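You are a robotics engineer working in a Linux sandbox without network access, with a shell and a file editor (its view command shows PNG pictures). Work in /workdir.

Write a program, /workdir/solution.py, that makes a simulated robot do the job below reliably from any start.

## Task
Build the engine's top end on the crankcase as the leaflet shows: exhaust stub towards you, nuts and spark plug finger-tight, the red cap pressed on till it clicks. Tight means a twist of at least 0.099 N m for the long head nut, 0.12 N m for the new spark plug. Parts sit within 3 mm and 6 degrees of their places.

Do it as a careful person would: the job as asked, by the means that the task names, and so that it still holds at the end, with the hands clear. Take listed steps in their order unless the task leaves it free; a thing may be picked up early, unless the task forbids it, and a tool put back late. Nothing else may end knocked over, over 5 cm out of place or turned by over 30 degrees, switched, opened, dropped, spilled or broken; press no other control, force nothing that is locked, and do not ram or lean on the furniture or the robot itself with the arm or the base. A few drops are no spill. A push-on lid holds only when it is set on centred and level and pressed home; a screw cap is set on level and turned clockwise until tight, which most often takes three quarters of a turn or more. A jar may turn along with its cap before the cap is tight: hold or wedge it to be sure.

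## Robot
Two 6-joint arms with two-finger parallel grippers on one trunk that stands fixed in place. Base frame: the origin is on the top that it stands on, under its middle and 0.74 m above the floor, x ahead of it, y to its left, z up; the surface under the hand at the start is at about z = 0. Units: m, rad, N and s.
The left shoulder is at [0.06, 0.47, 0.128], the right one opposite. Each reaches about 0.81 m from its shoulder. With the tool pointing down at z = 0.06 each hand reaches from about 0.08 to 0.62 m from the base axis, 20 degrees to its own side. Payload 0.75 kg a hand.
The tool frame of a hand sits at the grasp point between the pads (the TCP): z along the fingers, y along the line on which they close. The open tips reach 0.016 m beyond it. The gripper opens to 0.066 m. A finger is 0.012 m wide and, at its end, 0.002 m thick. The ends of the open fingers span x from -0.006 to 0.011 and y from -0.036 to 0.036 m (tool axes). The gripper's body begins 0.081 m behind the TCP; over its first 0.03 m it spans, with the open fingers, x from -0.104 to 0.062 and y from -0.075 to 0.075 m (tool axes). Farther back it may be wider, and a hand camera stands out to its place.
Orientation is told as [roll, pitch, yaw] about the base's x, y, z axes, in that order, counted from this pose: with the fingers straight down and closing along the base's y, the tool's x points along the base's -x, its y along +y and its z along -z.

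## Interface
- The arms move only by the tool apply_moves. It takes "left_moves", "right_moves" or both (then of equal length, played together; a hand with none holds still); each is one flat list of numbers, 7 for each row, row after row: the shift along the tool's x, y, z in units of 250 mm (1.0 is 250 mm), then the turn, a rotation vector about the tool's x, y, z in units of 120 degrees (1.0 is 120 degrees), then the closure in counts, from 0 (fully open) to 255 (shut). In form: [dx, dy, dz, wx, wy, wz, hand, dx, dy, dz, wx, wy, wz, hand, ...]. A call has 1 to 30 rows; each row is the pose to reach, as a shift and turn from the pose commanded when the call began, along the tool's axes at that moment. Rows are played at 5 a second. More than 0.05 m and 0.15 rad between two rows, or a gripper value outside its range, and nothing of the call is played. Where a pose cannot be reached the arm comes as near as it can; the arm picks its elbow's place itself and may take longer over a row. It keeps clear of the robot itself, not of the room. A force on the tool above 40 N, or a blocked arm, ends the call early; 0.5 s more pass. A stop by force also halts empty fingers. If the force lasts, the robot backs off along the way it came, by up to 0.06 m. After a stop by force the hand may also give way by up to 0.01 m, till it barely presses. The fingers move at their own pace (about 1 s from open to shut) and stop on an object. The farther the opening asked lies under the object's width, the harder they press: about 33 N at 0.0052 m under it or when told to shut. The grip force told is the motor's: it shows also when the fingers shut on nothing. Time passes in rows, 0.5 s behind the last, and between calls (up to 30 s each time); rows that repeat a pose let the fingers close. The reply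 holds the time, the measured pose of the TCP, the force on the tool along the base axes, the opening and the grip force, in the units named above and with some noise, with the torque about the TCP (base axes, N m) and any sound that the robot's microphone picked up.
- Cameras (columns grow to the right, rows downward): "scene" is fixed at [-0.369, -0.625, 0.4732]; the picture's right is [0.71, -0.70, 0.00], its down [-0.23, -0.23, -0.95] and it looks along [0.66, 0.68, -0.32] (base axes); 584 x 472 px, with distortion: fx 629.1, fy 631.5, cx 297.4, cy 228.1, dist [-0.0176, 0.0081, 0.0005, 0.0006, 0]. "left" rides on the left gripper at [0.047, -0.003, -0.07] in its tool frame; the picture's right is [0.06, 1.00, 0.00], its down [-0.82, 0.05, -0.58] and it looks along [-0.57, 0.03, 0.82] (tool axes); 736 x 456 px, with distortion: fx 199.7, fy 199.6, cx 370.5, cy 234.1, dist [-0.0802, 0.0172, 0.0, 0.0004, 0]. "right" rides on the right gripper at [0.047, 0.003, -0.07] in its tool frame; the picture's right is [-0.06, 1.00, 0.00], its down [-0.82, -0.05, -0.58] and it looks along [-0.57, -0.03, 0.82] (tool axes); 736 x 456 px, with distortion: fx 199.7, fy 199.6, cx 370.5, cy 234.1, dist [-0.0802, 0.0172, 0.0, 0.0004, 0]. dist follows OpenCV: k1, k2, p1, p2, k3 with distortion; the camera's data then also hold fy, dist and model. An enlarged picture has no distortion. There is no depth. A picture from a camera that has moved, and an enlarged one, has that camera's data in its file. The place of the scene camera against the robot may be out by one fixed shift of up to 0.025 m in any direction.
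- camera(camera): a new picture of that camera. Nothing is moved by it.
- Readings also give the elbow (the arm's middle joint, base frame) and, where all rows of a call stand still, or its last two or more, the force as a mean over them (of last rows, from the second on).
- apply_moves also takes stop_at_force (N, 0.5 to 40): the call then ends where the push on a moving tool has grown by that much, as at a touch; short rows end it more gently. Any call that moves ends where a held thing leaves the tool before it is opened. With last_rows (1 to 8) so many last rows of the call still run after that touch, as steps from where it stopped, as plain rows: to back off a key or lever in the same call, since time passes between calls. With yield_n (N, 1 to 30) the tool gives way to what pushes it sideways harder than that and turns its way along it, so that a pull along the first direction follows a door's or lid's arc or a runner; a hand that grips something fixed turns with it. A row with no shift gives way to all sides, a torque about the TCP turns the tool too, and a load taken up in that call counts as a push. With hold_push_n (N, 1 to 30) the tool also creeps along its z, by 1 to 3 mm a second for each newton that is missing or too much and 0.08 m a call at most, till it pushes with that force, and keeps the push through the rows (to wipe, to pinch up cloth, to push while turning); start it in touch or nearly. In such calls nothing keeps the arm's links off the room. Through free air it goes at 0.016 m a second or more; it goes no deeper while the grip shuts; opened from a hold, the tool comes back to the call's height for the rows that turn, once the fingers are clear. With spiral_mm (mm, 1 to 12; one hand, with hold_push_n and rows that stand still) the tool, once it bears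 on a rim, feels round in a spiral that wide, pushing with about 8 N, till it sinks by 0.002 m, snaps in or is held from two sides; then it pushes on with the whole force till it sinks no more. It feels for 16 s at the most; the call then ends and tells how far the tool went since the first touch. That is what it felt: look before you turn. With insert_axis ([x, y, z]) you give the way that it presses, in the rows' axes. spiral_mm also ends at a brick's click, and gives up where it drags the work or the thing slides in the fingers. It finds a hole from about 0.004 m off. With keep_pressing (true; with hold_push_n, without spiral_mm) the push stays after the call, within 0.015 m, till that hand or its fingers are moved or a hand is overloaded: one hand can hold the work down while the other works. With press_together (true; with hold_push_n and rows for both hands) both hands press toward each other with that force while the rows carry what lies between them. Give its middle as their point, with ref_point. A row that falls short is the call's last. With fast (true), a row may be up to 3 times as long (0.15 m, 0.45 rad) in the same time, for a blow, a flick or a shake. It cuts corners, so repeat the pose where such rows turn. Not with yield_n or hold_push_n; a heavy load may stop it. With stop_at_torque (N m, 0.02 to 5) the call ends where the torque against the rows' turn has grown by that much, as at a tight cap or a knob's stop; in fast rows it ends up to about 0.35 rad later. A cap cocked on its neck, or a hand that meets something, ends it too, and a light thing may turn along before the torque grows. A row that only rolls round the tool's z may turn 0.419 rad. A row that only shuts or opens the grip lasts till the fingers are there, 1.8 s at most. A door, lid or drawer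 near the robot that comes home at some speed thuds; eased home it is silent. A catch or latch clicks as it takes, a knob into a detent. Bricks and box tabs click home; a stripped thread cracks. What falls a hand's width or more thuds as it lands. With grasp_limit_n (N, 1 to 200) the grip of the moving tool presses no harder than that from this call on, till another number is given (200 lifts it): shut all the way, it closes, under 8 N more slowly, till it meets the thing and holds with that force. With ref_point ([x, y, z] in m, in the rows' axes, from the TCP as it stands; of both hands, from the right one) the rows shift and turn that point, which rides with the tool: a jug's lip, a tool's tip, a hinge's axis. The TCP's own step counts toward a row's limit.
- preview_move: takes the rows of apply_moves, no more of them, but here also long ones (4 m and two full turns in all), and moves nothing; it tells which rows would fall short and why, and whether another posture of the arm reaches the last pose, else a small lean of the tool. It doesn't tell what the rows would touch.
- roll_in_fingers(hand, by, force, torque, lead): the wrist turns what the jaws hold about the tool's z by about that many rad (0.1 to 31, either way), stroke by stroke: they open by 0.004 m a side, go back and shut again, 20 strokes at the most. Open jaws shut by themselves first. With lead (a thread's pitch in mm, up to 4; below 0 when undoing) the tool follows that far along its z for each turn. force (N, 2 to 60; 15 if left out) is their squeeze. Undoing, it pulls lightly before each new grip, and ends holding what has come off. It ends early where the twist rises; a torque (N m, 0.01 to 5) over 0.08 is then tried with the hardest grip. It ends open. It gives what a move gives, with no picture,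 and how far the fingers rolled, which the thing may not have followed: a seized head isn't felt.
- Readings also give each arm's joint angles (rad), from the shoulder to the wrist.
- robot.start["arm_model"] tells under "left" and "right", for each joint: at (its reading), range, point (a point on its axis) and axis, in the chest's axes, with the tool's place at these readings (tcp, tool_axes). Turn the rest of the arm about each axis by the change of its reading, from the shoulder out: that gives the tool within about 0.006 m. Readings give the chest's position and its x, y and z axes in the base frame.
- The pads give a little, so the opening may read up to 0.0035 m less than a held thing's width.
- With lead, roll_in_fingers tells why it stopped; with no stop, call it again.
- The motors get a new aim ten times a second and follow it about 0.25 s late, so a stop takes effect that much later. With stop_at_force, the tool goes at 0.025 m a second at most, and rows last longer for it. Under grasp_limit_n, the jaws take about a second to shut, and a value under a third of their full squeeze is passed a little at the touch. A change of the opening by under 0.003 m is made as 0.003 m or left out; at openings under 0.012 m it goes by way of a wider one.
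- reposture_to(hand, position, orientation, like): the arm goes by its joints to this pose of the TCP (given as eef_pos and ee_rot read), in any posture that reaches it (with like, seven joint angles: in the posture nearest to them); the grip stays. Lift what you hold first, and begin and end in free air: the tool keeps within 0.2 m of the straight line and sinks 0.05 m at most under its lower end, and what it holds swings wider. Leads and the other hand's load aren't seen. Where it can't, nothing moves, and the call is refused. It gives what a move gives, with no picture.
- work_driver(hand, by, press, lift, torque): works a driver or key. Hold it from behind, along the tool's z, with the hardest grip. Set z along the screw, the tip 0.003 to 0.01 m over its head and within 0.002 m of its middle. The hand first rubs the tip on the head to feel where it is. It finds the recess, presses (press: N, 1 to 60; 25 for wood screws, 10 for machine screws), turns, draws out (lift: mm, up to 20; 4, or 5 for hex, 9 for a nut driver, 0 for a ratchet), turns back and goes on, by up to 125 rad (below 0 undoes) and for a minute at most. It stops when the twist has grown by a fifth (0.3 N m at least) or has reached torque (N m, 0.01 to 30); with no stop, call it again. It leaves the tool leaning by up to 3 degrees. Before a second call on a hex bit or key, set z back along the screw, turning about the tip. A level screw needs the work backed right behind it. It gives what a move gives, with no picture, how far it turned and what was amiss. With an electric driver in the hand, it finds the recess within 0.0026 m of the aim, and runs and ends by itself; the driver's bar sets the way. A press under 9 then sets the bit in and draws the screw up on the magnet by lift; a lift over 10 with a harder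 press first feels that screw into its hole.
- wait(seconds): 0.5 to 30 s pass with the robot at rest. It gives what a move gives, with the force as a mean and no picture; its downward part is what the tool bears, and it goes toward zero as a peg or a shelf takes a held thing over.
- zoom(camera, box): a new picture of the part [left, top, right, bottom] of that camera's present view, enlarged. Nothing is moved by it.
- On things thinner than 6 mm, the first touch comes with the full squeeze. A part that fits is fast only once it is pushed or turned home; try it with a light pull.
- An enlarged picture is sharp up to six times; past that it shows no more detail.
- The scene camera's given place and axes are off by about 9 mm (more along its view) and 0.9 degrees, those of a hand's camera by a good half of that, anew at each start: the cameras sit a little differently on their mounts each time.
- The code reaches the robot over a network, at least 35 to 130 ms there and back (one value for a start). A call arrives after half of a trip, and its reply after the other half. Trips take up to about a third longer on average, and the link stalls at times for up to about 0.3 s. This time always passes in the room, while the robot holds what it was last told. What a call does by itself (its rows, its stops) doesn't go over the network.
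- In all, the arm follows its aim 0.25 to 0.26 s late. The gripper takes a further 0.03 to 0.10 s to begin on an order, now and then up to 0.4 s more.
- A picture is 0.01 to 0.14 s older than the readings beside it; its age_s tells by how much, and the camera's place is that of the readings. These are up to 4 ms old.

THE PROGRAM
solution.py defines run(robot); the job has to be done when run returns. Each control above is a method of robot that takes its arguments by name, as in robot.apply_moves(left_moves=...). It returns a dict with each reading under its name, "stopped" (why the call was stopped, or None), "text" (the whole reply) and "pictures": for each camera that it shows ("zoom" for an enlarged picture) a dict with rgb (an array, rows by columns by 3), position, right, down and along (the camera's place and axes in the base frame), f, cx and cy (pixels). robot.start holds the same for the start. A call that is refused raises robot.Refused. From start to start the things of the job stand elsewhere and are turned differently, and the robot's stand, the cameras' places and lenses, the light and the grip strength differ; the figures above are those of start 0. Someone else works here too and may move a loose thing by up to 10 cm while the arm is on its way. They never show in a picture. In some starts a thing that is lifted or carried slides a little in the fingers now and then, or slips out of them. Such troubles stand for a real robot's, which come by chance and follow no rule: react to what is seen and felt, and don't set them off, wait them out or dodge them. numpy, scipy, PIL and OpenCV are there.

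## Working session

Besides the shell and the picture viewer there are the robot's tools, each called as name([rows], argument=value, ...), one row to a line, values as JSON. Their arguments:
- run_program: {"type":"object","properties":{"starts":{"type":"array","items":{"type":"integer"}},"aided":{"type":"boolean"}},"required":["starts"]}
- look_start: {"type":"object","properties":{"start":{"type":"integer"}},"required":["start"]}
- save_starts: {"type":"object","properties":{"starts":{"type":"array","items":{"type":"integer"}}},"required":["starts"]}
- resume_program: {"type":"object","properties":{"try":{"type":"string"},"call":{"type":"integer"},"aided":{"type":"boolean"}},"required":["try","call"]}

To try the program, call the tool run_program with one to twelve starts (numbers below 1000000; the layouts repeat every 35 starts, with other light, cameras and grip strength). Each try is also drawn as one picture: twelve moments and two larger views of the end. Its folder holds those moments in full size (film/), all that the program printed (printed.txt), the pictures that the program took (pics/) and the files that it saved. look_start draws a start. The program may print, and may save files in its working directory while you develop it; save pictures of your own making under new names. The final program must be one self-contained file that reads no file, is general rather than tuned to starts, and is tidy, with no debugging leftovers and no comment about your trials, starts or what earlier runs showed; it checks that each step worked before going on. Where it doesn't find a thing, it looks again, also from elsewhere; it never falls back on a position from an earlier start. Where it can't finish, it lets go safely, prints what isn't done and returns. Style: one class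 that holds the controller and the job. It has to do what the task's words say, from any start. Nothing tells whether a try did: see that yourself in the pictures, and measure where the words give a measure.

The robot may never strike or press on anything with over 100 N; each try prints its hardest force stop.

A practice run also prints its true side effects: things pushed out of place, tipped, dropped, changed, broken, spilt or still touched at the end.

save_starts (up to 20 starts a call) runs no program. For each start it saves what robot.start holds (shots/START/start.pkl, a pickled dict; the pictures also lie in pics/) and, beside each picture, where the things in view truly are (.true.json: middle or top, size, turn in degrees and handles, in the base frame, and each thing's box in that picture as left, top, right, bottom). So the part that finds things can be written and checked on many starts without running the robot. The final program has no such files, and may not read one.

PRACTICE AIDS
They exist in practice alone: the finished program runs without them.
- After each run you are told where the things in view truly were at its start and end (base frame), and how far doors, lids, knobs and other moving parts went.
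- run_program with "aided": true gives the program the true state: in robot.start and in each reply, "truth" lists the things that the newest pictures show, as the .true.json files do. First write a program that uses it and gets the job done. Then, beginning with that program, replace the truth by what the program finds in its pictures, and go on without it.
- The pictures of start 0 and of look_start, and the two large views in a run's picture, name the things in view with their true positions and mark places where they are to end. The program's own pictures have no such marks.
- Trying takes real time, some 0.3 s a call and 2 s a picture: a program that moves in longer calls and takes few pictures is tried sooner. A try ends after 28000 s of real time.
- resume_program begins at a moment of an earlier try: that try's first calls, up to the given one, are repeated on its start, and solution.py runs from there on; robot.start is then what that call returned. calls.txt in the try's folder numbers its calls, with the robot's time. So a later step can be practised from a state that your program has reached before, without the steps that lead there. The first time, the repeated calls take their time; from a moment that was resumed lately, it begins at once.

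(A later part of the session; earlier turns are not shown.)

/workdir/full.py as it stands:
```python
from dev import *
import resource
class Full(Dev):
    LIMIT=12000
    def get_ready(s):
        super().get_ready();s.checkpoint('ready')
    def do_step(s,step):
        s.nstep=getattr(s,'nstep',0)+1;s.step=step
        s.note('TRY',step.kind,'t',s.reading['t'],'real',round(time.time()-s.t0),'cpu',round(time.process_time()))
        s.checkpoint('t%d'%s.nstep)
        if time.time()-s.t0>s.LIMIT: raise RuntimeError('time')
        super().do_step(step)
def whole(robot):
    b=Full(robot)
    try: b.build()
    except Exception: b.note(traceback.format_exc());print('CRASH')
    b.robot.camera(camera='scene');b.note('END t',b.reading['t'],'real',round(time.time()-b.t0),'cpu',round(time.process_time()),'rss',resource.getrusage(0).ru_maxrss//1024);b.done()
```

```bash
cd /workdir && ls && cat build.sh && wc -l src/*.py && cat solution.py
```

```text
__pycache__
agg.py
an1.py
an10.py
an11.py
an12.py
an13.py
an14.py
an15.py
an16.py
an17.py
an18.py
an19.py
an2.py
an20.py
an21.py
an22.py
an23.py
an24.py
an25.py
an26.py
an27.py
an28.py
an29.py
an3.py
an30.py
an31.py
an32.py
an33.py
an34.py
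an35.py
an36.py
an37.py
an38.py
an4.py
an40.py
an41.py
an42.py
an43.py
an44.py
an45.py
an46.py
an47.py
an48.py
an49.py
an5.py
an50.py
an51.py
an52.py
an53.py
an54.py
an55.py
an56.py
an57.py
an58.py
an59.py
an6.py
an60.py
an61.py
an62.py
an63.py
an64.py
an65.py
an66.py
an7.py
an70.py
an71.py
an72.py
an73.py
an74.py
an75.py
an76.py
an8.py
an9.py
ba.py
backup
build.sh
cal.py
core.py
dev.py
dlib.py
drop.py
e1.py
e10.py
e11.py
e2.py
e3.py
e4.py
e5.py
e6.py
e7.py
e8.py
e9.py
ed.py
fin.py
full.py
lay.py
lg.sh
mont.py
ms.py
off.py
pics
res.py
runs
sfm.py
sh.py
shots
solution.py
src
start0
t0.py
tr.py
v
#!/bin/bash
cd /workdir; cat src/*.py > core.py
   158 src/a_head.py
   246 src/b_shapes.py
   163 src/c_arm.py
   150 src/d_calib.py
    81 src/e_sight.py
   498 src/f_chart.py
   226 src/g_move.py
   332 src/h_hand.py
   359 src/i_job.py
  2213 total
import sys
sys.path.insert(0, '/workdir')
from full import whole
def run(robot):
    whole(robot)
```

```bash
cd /workdir && cat src/a_head.py src/b_shapes.py src/c_arm.py
```

```text
"""Builds the top end of a two-stroke engine on its crankcase with two arms."""
from types import SimpleNamespace as Record

import cv2
import numpy as np
import scipy.sparse.linalg
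from scipy import sparse
from scipy.spatial.transform import Rotation

MM = 0.001
UP = np.array([0.0, 0.0, 1.0])
POINT_DOWN = np.diag([-1.0, 1.0, -1.0])
SIDE = {"left": 1.0, "right": -1.0}
BENCH_AREA = (-0.06, 0.68, -0.50, 0.60)
STEEL_TINT = np.array([0.21, 0.14])
OTHER = {"left": "right", "right": "left"}

# The arm: link lengths, joint ranges and the slack that friction leaves in each joint.
UPPER_ARM = np.array([0.06, 0.0, 0.3])
FOREARM = 0.3
HAND = 0.2
JOINT_LOW = np.array([-3.0, -1.75, 0.42, -2.95, 0.2, -2.97])
JOINT_HIGH = np.array([3.0, 1.18, 3.0, 2.95, 2.16, 2.97])
JOINT_BAND = np.array([[-4, -2, -15, -4.5, -7, -5], [3.5, 10, 7, 3.5, 6, 6]]) * MM
JOINT_BAND_BY_OUTREACH = np.array([[0, -0.092, 0, 0, 0, 0], [0, -0.035, 0, 0, 0, 0]])
JOINT_STIFFNESS = np.array([130, 263, 350, 68, 250, 20])
EASY_ELBOW = 0.85
STROKE = 2.8
WRIST_FRICTION = 0.08
FULL_OPENING = 0.066
TRAVEL_GAP = 0.012
TRAVEL_FLOOR = 0.07
BRUSH = 0.002
# How far an arm may differ from its drawing: joint offsets, camera mount, sag, shift and tilt of its base.
ERROR_SPREAD = np.array([0.03] * 6 + [0.006] * 3 + [0.009] * 3 + [0.004] * 3 + [0.002] * 3 + [0.006] * 2)


class Trouble(Exception):
    """A step did not work out."""


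def unit(v):
    v = np.asarray(v, float)
    return v / np.maximum(np.linalg.norm(v, axis=-1, keepdims=True), 1e-12)


def turn(vector):
    return cv2.Rodrigues(np.asarray(vector, float))[0]


def turn_of(matrix):
    return Rotation.from_matrix(matrix).as_rotvec()


def about_y(angle):
    c, s = np.cos(angle), np.sin(angle)
    return np.array([[c, 0, s], [0, 1.0, 0], [-s, 0, c]])


def about_z(angle):
    c, s = np.cos(angle), np.sin(angle)
    return np.array([[c, -s, 0], [s, c, 0], [0, 0, 1.0]])


def frame(position=(0, 0, 0), axes=None):
    pose = np.eye(4)
    pose[:3, 3] = position
    if axes is not None:
        pose[:3, :3] = axes
    return pose


def inverse(pose):
    return frame(-pose[:3, :3].T @ pose[:3, 3], pose[:3, :3].T)


def carry(pose, points):
    """Points given in the frame `pose`, told in the frame that `pose` is given in."""
    return np.asarray(points) @ pose[:3, :3].T + pose[:3, 3]


def nudged(pose, step):
    """The pose shifted by step[:3] and turned about its own origin by step[3:], in outer axes."""
    return frame(pose[:3, 3] + step[:3], turn(step[3:]) @ pose[:3, :3])


def shifted(pose, shift):
    return frame(pose[:3, 3] + shift, pose[:3, :3])


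def levelled(pose):
    return frame(pose[:3, 3], about_z(np.arctan2(pose[1, 0], pose[0, 0])))


def step_between(start, end):
    return np.r_[end[:3, 3] - start[:3, 3], turn_of(end[:3, :3] @ start[:3, :3].T)]


def freedom(shifts, turns, axes=np.eye(3)):
    """How far a pose may be off, as columns of steps: millimetres along the axes, degrees about them."""
    return np.kron(np.eye(2), axes) * np.r_[np.array(shifts) * MM, np.radians(turns)]


def shoulder_of(hand):
    return np.array([0.06, 0.47 * SIDE[hand], 0.128])


def linkage(hand, q):
    """The tool's pose, the elbow and the wrist at the joint angles q."""
    upper = about_z(q[0]) @ about_y(q[1])
    elbow = shoulder_of(hand) + upper @ UPPER_ARM
    fore = upper @ about_y(q[2])
    wrist = elbow + fore[:, 2] * FOREARM
    axes = fore @ about_z(q[3]) @ about_y(q[4]) @ about_z(q[5])
    return frame(wrist + axes[:, 2] * HAND, axes), elbow, wrist


def tool_at(hand, q):
    return linkage(hand, q)[0]


def joints_at(hand, pose):
    """Joint angles for a tool pose, elbow up; beyond reach, the arm is stretched towards it."""
    w = pose[:3, 3] - pose[:3, 2] * HAND - shoulder_of(hand)
    upper, crook = np.linalg.norm(UPPER_ARM), np.arctan2(UPPER_ARM[0], UPPER_ARM[2])
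    bend = np.arccos(np.clip((w @ w - upper ** 2 - FOREARM ** 2) / (2 * upper * FOREARM), -1, 1))
    heading = np.arctan2(w[1], w[0])
    lean = (np.arctan2(np.hypot(w[0], w[1]), w[2]) - crook
            - np.arctan2(FOREARM * np.sin(bend), upper + FOREARM * np.cos(bend)))
    rest = (about_z(heading) @ about_y(lean + bend + crook)).T @ pose[:3, :3]
    return np.array([heading, lean, bend + crook, np.arctan2(rest[1, 2], rest[0, 2]),
                     np.arccos(np.clip(rest[2, 2], -1, 1)), np.arctan2(rest[2, 1], -rest[2, 0])])


def project(picture, points):
    """Pixels at which points of the base frame show in a picture."""
    local = (points - picture.pose[:3, 3]) @ picture.pose[:3, :3]
    depth = np.maximum(local[..., 2], 1e-3)
    u, v = local[..., 0] / depth, local[..., 1] / depth
    if picture.dist is not None:
        k1, k2, p1, p2, _ = picture.dist
        r2 = np.minimum(u * u + v * v, 1e3)
        radial = 1 + k1 * r2 + k2 * r2 * r2
        u, v = (u * radial + 2 * p1 * u * v + p2 * (r2 + 2 * u * u),
                v * radial + p1 * (r2 + 2 * v * v) + 2 * p2 * u * v)
    return np.stack([u * picture.fx + picture.cx, v * picture.fy + picture.cy], -1)


def sample(image, pixels, border=cv2.BORDER_CONSTANT):
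    pixels = np.clip(pixels, -1e4, 1e4).astype(np.float32)
    return cv2.remap(image, pixels[..., 0], pixels[..., 1], cv2.INTER_LINEAR, borderMode=border)


def peak_offset(before, peak, after):
    """Where between three samples a parabola through them peaks."""
    return 0.5 * (before - after) / np.minimum(before - 2 * peak + after, -1e-9)


# ---- the things of the job as convex solids and visible edges, drawn in millimetres ----

BEARINGS = np.radians(np.arange(0, 360, 15))
FACE_NORMALS = np.r_[np.c_[np.cos(BEARINGS), np.sin(BEARINGS), 0 * BEARINGS], [UP, -UP]]


def polygon(corners, spacing=2.5):
    corners = np.asarray(corners, float)
    return np.concatenate([np.linspace(a, b, max(1, round(np.linalg.norm(b - a) / spacing)), endpoint=False)
                           for a, b in zip(corners, np.roll(corners, -1, 0))])


def circle(radius, x=0, y=0):
    angles = np.linspace(0, 2 * np.pi, max(24, int(2.5 * radius)), endpoint=False)
    return np.c_[x + radius * np.cos(angles), y + radius * np.sin(angles)]


def hexagon(across_flats, turned=0, spacing=1.5):
    return polygon(circle(across_flats / np.sqrt(3))[turned // 15::4], spacing)


def oblong(half_x, half_y, corner=0.0, x=0, y=0):
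    arcs = [np.array([np.cos(a), np.sin(a)]) * corner + [sx * (half_x - corner), sy * (half_y - corner)]
            for k, (sx, sy) in enumerate([(1, 1), (-1, 1), (-1, -1), (1, -1)])
            for a in (k + np.linspace(0, 1, 7 if corner else 1)) * np.pi / 2]
    return polygon(arcs) + [x, y]


def prism(outline, bottom, top):
    return np.concatenate([np.c_[outline, np.full(len(outline), z)] for z in (bottom, top)])


def rim(outline, z):
    """Edge points round an outline; each row is a place, a direction and a radius of rounding."""
    ahead = np.roll(outline, -1, 0)
    flat = np.zeros((len(outline), 1))
    return np.c_[(outline + ahead) / 2, flat + z, unit(ahead - outline), flat, flat]


def line(start, end, radius=0.0, spacing=2.0):
    start, end = np.array(start, float), np.array(end, float)
    count = max(2, round(np.linalg.norm(end - start) / spacing))
    places = start + (np.arange(count)[:, None] + 0.5) / count * (end - start)
    return np.c_[places, np.tile([*unit(end - start), radius], (count, 1))]


def flanks(radius, bottom, top, x=0, y=0, spacing=1.0):
    """The two silhouette lines of an upright cylinder."""
    return np.concatenate([line([x, y, bottom], [x, y, top], r, spacing) for r in (radius, -radius)])


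def hexagon_edges(across_flats, bottom, top, turned=0):
    return np.concatenate([rim(hexagon(across_flats, turned), z) for z in (bottom, top)]
                          + [line([*corner, bottom], [*corner, top], spacing=1.5) for corner in hexagon(across_flats, turned, 100)])


def shape(solids, edges=(), normals=FACE_NORMALS):
    solids = [solid * MM for solid in solids]
    points = np.concatenate(solids)
    middle = (points.min(0) + points.max(0)) / 2
    return Record(solids=solids, normals=normals, offsets=np.array([(solid @ normals.T).max(0) for solid in solids]),
                  edges=np.concatenate([np.zeros((0, 7)), *edges]) * [MM, MM, MM, 1, 1, 1, MM],
                  points=points, middle=middle, radius=np.linalg.norm(points - middle, axis=1).max(), height=points[:, 2].max())


STUDS = [(-28, 28), (28, -28), (28, 28), (-28, -28)]
DOWEL_STUDS = STUDS[:2]
PEGS = [(-28.5, y) for y in (-66, -22, 22, 66)]
DECK, PISTON_TOP, STUD_TOP = 68.0, 117.0, 173.5


def bands(inner, bottom, top):
    """The solids of the cylinder's square section round a bore."""
    half, middle = (38 - inner) / 2, (38 + inner) / 2
    outlines = [oblong(38, half, half, 0, side * middle) for side in (-1, 1)]
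    outlines += [oblong(half, 38, half, side * middle, 0) for side in (-1, 1)] + [circle(11, 0.88 * x, 0.88 * y) for x, y in STUDS]
    return [prism(outline, bottom, top) for outline in outlines]


def gasket_shape():
    return shape(bands(21, 0, 2), [rim(oblong(38, 38, 10), 2), rim(circle(21), 2)] + [rim(circle(5.2, *at), 2) for at in STUDS])


SHAPES = {
    "crankcase": shape(
        [prism(oblong(55, 77), 0, 8), prism(oblong(41, 41, 8), 8, DECK), prism(oblong(28, 48), 8, 58),
         prism(oblong(14, 58), 8, 46), prism(oblong(7, 73), 8, 40), prism(circle(20), 74, PISTON_TOP - 2.5)]
        + [prism(circle(3, *at), DECK, STUD_TOP - 1.2) for at in STUDS]
        + [prism(circle(5.5, x, y), 8, 12) for x in (-45, 45) for y in (-67, 67)],
        [rim(oblong(55, 77), 8)[::2], rim(oblong(41, 41, 8), DECK), rim(circle(20), PISTON_TOP - 2.5),
         rim(circle(17.5), PISTON_TOP)]
        + [rim(circle(5.1, *at), DECK) for at in DOWEL_STUDS]
        + [flanks(3, DECK + 10, STUD_TOP - 15, *at, spacing=4) for at in STUDS]
        + [flanks(2.85, STUD_TOP - 14, STUD_TOP - 2, *at) for at in STUDS]
        + [rim(circle(r, *at), z) for at in STUDS for r, z in ((1.8, STUD_TOP), (2.9, STUD_TOP - 1.2))]),
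    "studs": shape(
        [prism(circle(3, *at), STUD_TOP - 36, STUD_TOP - 1.2) for at in STUDS],
        [flanks(3, STUD_TOP - 36, STUD_TOP - 15, *at, spacing=2) for at in STUDS]
        + [flanks(2.85, STUD_TOP - 14, STUD_TOP - 2, *at) for at in STUDS]
        + [rim(circle(r, *at), z) for at in STUDS for r, z in ((1.8, STUD_TOP), (2.9, STUD_TOP - 1.2))]),
    "board": shape(
        [prism(oblong(102, 86), 0, 9), prism(circle(13, 76.5, 44), 9, 26)]
        + [prism(circle(6, *at), 9, 19) for at in PEGS] + [prism(circle(2.6, *at), 19, 24) for at in PEGS]
        + [prism(circle(2.6, x, y), 9, 19) for x in (-81, 21) for _, y in PEGS],
        [rim(oblong(102, 86), 9)[::3], rim(circle(13, 76.5, 44), 26), rim(circle(7.5, 76.5, 44), 25)]
        + [rim(circle(2.6, x, y), 19)[::3] for x in (-81, 21) for _, y in PEGS]),
    "leaflet": shape([np.array([(x, y, z) for z in range(0, 261, 52) for x in (z * 150 / 260 - 97, 97) for y in range(-213, 214, 71)])],
                     [rim(oblong(95, 210), 0)[::3]], normals=np.r_[FACE_NORMALS, [unit([-260, 0, 150])]]),
    "mast": shape([prism(circle(55), 0, 55), prism(circle(40), 55, 110), prism(circle(27), 110, 900)]),
    "arm base": shape([prism(circle(114), 0, 150), prism(circle(95), 150, 185)]),
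    "holder": shape([prism(oblong(41, 18), 0, 6)] + [prism(oblong(41, 3, 0, 0, y), 6, 15) for y in (-15, 15)],
                    [rim(oblong(41, 3, 0, 0, y), 15) for y in (-15, 15)]),
    "base gasket": gasket_shape(),
    "head gasket": gasket_shape(),
    "barrel": shape(
        [prism(oblong(38, 38, 10), 0, 66.5), prism(oblong(41, 41, 10), 10, 60), *bands(24, 66.5, 70)]
        + [prism(oblong(16, y, 0, -55, 0), 38 - z, 38 + z) for y, z in ((12.5, 4), (9, 9), (4, 12.5))],
        [rim(oblong(38, 38, 10), 70), rim(circle(24), 70), rim(circle(20.5), 67)]
        + [rim(circle(5.1 if at in DOWEL_STUDS else 3.6, *at), 70) for at in STUDS]
        + [line([-44, 0, 38], [-70, 0, 38], r, 1.0) for r in (13.5, -13.5)]),
    "head": shape(
        [prism(oblong(42, 42, 10), 0, 12), prism(oblong(42, 15), 12, 30), prism(oblong(16, 41), 12, 17)]
        + [prism(circle(8.5, *at), 12, 18.5) for at in STUDS],
        [rim(oblong(42, 42, 10), 12), rim(circle(15.5), 30), rim(circle(8.3), 30)]
        + [rim(circle(r, *at), 18.5) for at in STUDS for r in (3.6, 8.5)]
        + [line([17 * s, y + d, 30], [42 * s, y + d, 30], spacing=4) for s in (-1, 1)
           for y in range(-14, 15, 7) for d in (-1.1, 1.1)]),
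    "dowel": shape([prism(circle(5), 0.8, 13.2)],
                   [rim(circle(5), 0.8), rim(circle(5), 13.2), rim(circle(3.4), 14), rim(circle(3.4), 0), flanks(5, 1, 13)]),
    "washer": shape([prism(circle(8), 0, 3)], [rim(circle(8), 0), rim(circle(8), 3), rim(circle(3.5), 3)]),
    "nut": shape([prism(hexagon(13), 0, 24)], [hexagon_edges(13, 0, 24), rim(circle(3.2), 0), rim(circle(3.2), 24)]),
    "plug": shape(
        [prism(circle(6.8), 0, 13.5), prism(circle(9.3), 13.5, 22), prism(hexagon(20.4, 30), 22, 30), prism(circle(5.5), 30, 61),
         prism(circle(3), 61, 68.2)],
        [flanks(6.8, 2, 13), flanks(9.3, 14, 21), rim(circle(9.3), 13.5), hexagon_edges(20.4, 22, 30, 30), flanks(5.5, 31, 61),
         rim(circle(5.5), 61), flanks(3, 61, 68), rim(circle(3), 68.2), rim(circle(2.2), 69)]),
    "cap": shape([prism(circle(10), 0, 38), np.r_[prism(circle(9.5), 38, 38), prism(circle(6.5), 50, 50)]],
                 [flanks(9.8, 0, 38, spacing=1.5), rim(circle(10), 0), rim(circle(6.5), 50), flanks(8.7, 40, 43), flanks(7.2, 46, 49)]),
}


# The large things: the height and the heights' range of the edges to seek from above, and the turns that look alike there.
LARGE = {"crankcase": (8, 0, 2), "leaflet": (0, 0, 2), "board": (9, 0, 2), "barrel": (70, 3, 4), "head": (21, 10, 2),
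         "base gasket": (2, 0, 4), "head gasket": (2, 0, 4)}
# The loose things in the order in which they are sought, and how many there are.
STOCK = {"board": 1, "barrel": 1, "head": 1, "head gasket": 1, "base gasket": 1, "cap": 1, "plug": 1, "washer": 4, "nut": 4,
         "dowel": 4}
# Rings on the things that are told from others by their colour.
COLOUR_RINGS = {"base gasket": prism(circle(27), 2, 2), "head gasket": prism(circle(27), 2, 2), "washer": prism(circle(6), 3, 3),
                "dowel": prism(circle(4.2), 4, 12)}
# Where the fingers take the round things: the height on the thing, how far beyond the TCP, and the width there.
RODS = {"dowel": (10, 12, 10), "washer": (1.5, 13.5, 16), "nut": (17.5, 10, 13), "plug": (42, 10, 11), "cap": (25, 9, 20)}
HEXAGONS = {"nut": RODS["nut"], "plug": (26.5, 11, 21)}
SLANTS = (0, -15, 15, -35, 35, -45, 45, -55, 55)
SLANTS_LYING = [sign * tilt for tilt in (35, 55, 75, 90, 105, 125, 145) for sign in (1, -1)]
# How each part goes on: its turns that are alike, the fingers' slants on it, the heights at which it meets the engine,
# and how far below each it surely is on.
FITTINGS = {kind: Record(alike=alike, tilts=tilts, entries=np.array(entries) * MM, enough=enough * MM) for kind, alike, tilts, entries, enough in [
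    ("dowel", 24, SLANTS[:3], [STUD_TOP], 4.5), ("base gasket", 4, SLANTS, [STUD_TOP], 4.5),
    ("barrel", 1, (0, -10, 10, -18, 18), [STUD_TOP], 4.5), ("head gasket", 4, SLANTS, [STUD_TOP, 146.5], 4),
    ("head", 2, SLANTS[:5], [STUD_TOP], 4.5), ("washer", 24, SLANTS[:5], [STUD_TOP], 4.5), ("nut", 12, (0, -12, 12), [STUD_TOP], 3),
    ("plug", 12, SLANTS[:1], [171], 3), ("cap", 24, SLANTS, [227.5], 12)]}
# The opening and the forces with which the fingertips press a part home.
PRESSINGS = {"dowel": (6, (18, 25, 32)), "barrel": (56, (15, 28)), "head": (21, (15, 28)), "cap": (0, (22, 30, 38))}
TORQUES = {"nut": 0.099, "plug": 0.12}
# The leaflet's steps: the part, its seat in the crankcase's frame, and how far above that the fingers leave it.
STEPS = ([("dowel", (*at, DECK - 7), 39) for at in DOWEL_STUDS] + [("base gasket", (0, 0, DECK), 55), ("barrel", (0, 0, 69.5), 0)]
         + [("dowel", (*at, 132.5), 14) for at in DOWEL_STUDS] + [("head gasket", (0, 0, 139.3), 1.5), ("head", (0, 0, 141.3), 0)]
         + [("washer", (*at, 159.3), 5) for at in STUDS] + [("nut", (*at, 162.3), 6) for at in STUDS]
         + [("plug", (0, 0, 158.7), 0), ("cap", (0, 0, 197.7), 0)])


def finger_section(back):
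    """The least and the greatest x, and the y beyond the pad, of a finger so many millimetres behind its tip."""
    wedge = min(back, 60)
    return -0.5 - 0.49 * wedge, 7.5 + 0.38 * wedge, 0.1 * wedge, 2 + 0.46 * wedge


def finger_shape():
    corners = np.array([(x, y, 16 - back) for back in (0, 60, 90)
                        for x in finger_section(back)[:2] for y in finger_section(back)[2:]])
    normals = unit([(-1, 0, 0.49), (1, 0, 0.38), (0, -1, -0.1), (0, 1, 0.46), (0, 0, 1), (0, 0, -1), (1, 0, 0), (0, 1, 0)])
    return shape([corners], normals=normals)


def hand_balls():
    """Balls (x, y, z, radius) that cover one finger, and the rest of the hand."""
    finger = []
    for back in (0, 4, 9, 15, 22, 30, 39, 49, 60, 72, 84):
        x0, x1, y0, y1 = finger_section(back)
        finger += [(x, y, 16 - back, 0.04 * back)
                   for x, y in polygon([(x0, y0), (x1, y0), (x1, y1), (x0, y1)], 4 + back / 8)]
    body = [(x, y, -86, 17) for x in (-10, 10) for y in range(-70, 71, 14)]
    body += [(x, y, z, 26) for x in (-100, -75) for y in (-12, 12) for z in (-116, -122)]
    body += [(48, 0, -82, 16), (32, 0, -88, 14), (-45, 0, -120, 22)] + [(0, 0, z, 48) for z in range(-130, -221, -30)]
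    return np.array(finger) * MM, np.array(body) * MM


FINGER = finger_shape()
FINGER_BALLS, BODY_BALLS = hand_balls()


def thing(kind, pose, form=None, fixed=False):
    return Record(kind=kind, pose=pose, shape=form or SHAPES[kind], fixed=fixed, support=0.0, merit=0.0)


def is_upright(item):
    return item.pose[2, 2] > 0.7 or item.kind == "washer"


def is_askew(item):
    """Whether a washer leans, or a large thing is tilted or lies on top of something."""
    if item.kind == "washer":
        return item.pose[2, 2] < 0.99
    return item.kind in LARGE and (item.pose[2, 2] < 0.9999 or item.pose[2, 3] > 0.02)


def turned_about(pose, count):
    return [pose @ frame(axes=about_z(2 * np.pi * k / count)) for k in range(count)]


def middle_of(item):
    return carry(item.pose, item.shape.middle)


def distance_to(item, points):
    """About how far the points lie outside a thing; never more than in truth."""
    heights = carry(inverse(item.pose), points) @ item.shape.normals.T
    return np.min([(heights - offsets).max(-1) for offsets in item.shape.offsets], 0)


def hidden_by(item, eye, points, growth=-0.3 * MM):
    """Which points the thing hides from the eye."""
    local = inverse(item.pose)
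    room = item.shape.offsets + growth - carry(local, eye) @ item.shape.normals.T
    rates = ((points - eye) @ local[:3, :3].T @ item.shape.normals.T)[:, None]
    times = room / np.where(np.abs(rates) < 1e-9, 1e-9, rates)
    entry, leave = np.where(rates <= -1e-9, times, 0).max(-1), np.where(rates > -1e-9, times, 1).min(-1)
    return (entry < leave).any(-1)


def fingers_of(tool, opening):
    mirror = np.diag([1.0, -1.0, 1.0, 1.0])
    return [thing("finger", tool @ side @ frame([0, opening / 2, 0]), FINGER) for side in (np.eye(4), mirror)]


class EngineBuilder:
    """The controller of the two arms and the job that they do."""

    def __init__(self, robot):
        self.robot = robot
        self.reading = robot.start
        self.arms = {}
        for hand in SIDE:
            told = self.told_pose(hand)
            shot = robot.start["pictures"][hand]
            self.arms[hand] = Record(aim=told, closure=0, errors=np.zeros(len(ERROR_SPREAD)), held=None, grip=None,
                                     lag=np.zeros((2, 6)), lens=self.lens_of(shot),
                                     mount=inverse(told) @ self.told_camera(shot))
        self.things = [thing("mast", frame(), fixed=True)]
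        self.things += [thing("arm base", frame(shoulder_of(hand) * [1, 1, 0]), fixed=True) for hand in SIDE]
        self.engine = None
        self.wall = np.inf
        self.spares = []
        self.doubts = []
        self.trying, self.failed = [], []
        self.slipped = self.fallen = None
        self.heard = ""
        self.dice = np.random.default_rng(0)

    def note(self, *words):
        pass

    # ---- readings and the arms' own errors ----

    def told_pose(self, hand):
        axes = Rotation.from_euler("xyz", self.reading[hand + "_ee_rot"]).as_matrix() @ POINT_DOWN
        return frame(self.reading[hand + "_eef_pos"], axes)

    @staticmethod
    def told_camera(shot):
        axes = np.array([shot["right"], shot["down"], shot["along"]], float).T
        return frame(shot["position"], Rotation.from_matrix(axes).as_matrix())

    @staticmethod
    def joint_signs(hand):
        return np.array([-SIDE[hand], 1, 1, -SIDE[hand], 1, -SIDE[hand]])

    def told_joints(self, hand):
        return np.delete(self.reading[hand + "_joint angles"], 2) * self.joint_signs(hand)

    def joint_errors(self, hand, q, errors=None):
        """What the joints truly stand off their readings: fixed offsets, and sag under the arm's weight."""
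        errors = self.arms[hand].errors if errors is None else errors
        pose, elbow, wrist = linkage(hand, q)
        out = np.array([np.cos(q[0]), np.sin(q[0]), 0])
        bend = np.zeros(6)
        bend[1] = errors[12] * ((wrist - shoulder_of(hand)) @ out - 0.4) / 0.4
        bend[2] = errors[13] * ((wrist - elbow) @ out - 0.28) / 0.28
        bend[4] = errors[14] * (about_z(q[0]) @ about_y(q[1] + q[2]) @ about_z(q[3]))[:, 1] @ np.cross(UP, pose[:3, 2])
        return errors[:6] + bend

    def footing(self, hand, errors=None):
        """How the arm's base is shifted and tilted."""
        errors = self.arms[hand].errors if errors is None else errors
        return frame(shoulder_of(hand) + errors[15:18], turn([*errors[18:20], 0])) @ frame(-shoulder_of(hand))

    def true_tool(self, hand, q, errors=None):
        return self.footing(hand, errors) @ tool_at(hand, q + self.joint_errors(hand, q, errors))

    def true_camera(self, hand, q, errors=None):
        errors = self.arms[hand].errors if errors is None else errors
        return self.true_tool(hand, q, errors) @ nudged(self.arms[hand].mount, errors[6:12])

    def tool(self, hand):
        """Where the tool truly is."""
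        return self.true_tool(hand, self.told_joints(hand))

    def joints_for(self, hand, pose):
        """The joint readings at which the tool truly has this pose."""
        q = joints_at(hand, inverse(self.footing(hand)) @ pose)
        return q - self.joint_errors(hand, q - self.arms[hand].errors[:6])

    # ---- moving ----

    def order(self, control, **arguments):
        self.reading = control(**arguments)
        self.heard += str(self.reading.get("heard") or "")

    def play(self, hand, path, **options):
        """Plays joint readings as rows; tells why the arm was stopped, or None."""
        arm = self.arms[hand]
        poses = [tool_at(hand, q) for q in path]
        for first in range(0, len(poses), 30):
            rows = []
            for pose in poses[first:first + 30]:
                step = inverse(arm.aim) @ pose
                rows += [*step[:3, 3] / 0.25, *turn_of(step[:3, :3]) / np.radians(120), arm.closure]
            self.order(self.robot.apply_moves, **{hand + "_moves": [float(v) for v in rows]}, **options)
            arm.aim = pose
            if self.reading["stopped"]:
                arm.aim = tool_at(hand, self.aim_for(hand, self.told_joints(hand), 0))
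                self.note("stopped", hand, self.reading["stopped"])
                return self.reading["stopped"]
            if "out of reach" in self.reading["text"]:
                self.note("OUT OF REACH", path[-1])
                self.anchor(hand, self.aim_for(hand, self.told_joints(hand), 0))
                return "out of reach"
        return None

    def anchor(self, hand, q):
        """Sends an arm to joint readings in absolute terms, so that its commanded pose is known again."""
        pose = tool_at(hand, q)
        like = np.insert(q * self.joint_signs(hand), 2, 0.0)
        angles = Rotation.from_matrix(pose[:3, :3] @ POINT_DOWN).as_euler("xyz")
        self.order(self.robot.reposture_to, hand=hand, position=pose[:3, 3].tolist(), orientation=angles.tolist(), like=like.tolist())
        self.arms[hand].aim = pose

    def rows_along(self, hand, corners, pace=1.0):
        """Joint readings from the present aim through the corners, spaced so that each makes one row."""
        last = joints_at(hand, self.arms[hand].aim)
        rows = []
        for corner in corners:
            count = 1
            while True:
                leg = [last + (corner - last) * k / count for k in range(count + 1)]
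                poses = [tool_at(hand, q) for q in leg]
                steps = np.array([step_between(a, b) for a, b in zip(poses, poses[1:])])
                excess = max(np.linalg.norm(steps[:, :3], axis=1).max() / 0.046,
                             np.linalg.norm(steps[:, 3:], axis=1).max() / 0.14,
                             np.abs(corner - last).max() / count / 0.2) / pace
                if excess <= 1:
                    break
                count = max(count + 1, int(count * excess))
            rows += leg[1:]
            last = corner
        return rows

    # ---- pictures ----

    @staticmethod
    def lens_of(shot):
        height, width = np.shape(shot["rgb"])[:2]
        return dict(fx=shot["f"], fy=shot.get("fy", shot["f"]), cx=shot["cx"], cy=shot["cy"], dist=shot.get("dist"),
                    size=np.array([width, height]))

    def picture(self, hand, box=None):
        if box is None:
            shot = self.robot.camera(camera=hand)["pictures"][hand]
        else:
            shot = self.robot.zoom(camera=hand, box=[int(round(v)) for v in box])["pictures"]["zoom"]
        q = self.told_joints(hand)
        return Record(rgb=np.asarray(shot["rgb"], np.uint8), hand=hand, joints=q, pose=self.true_camera(hand, q),
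                      fingers=fingers_of(self.tool(hand), self.opening(hand) + 4 * MM * (self.arms[hand].held is not None)),
                      **self.lens_of(shot))

    def view(self, hand, q=None):
        """What a hand's camera would see at the joint readings q, or sees now."""
        return Record(pose=self.true_camera(hand, self.told_joints(hand) if q is None else q), **self.arms[hand].lens)

    def close_up(self, hand, points, margin):
        """An enlarged picture that shows the points and a margin round them."""
        view = self.view(hand)
        pixels = project(view, np.reshape(points, (-1, 1, 3)) + margin * np.r_[view.pose[:3, :2].T, -view.pose[:3, :2].T])
        pixels = np.clip(pixels.reshape(-1, 2), 0, view.size)
        share = np.clip((np.ptp(pixels, axis=0) / view.size).max(), 1 / 6, 1)
        corner = np.clip((pixels.min(0) + pixels.max(0)) / 2 - share * view.size / 2, 0, (1 - share) * view.size)
        return self.picture(hand, [*corner, *(corner + share * view.size)])
```

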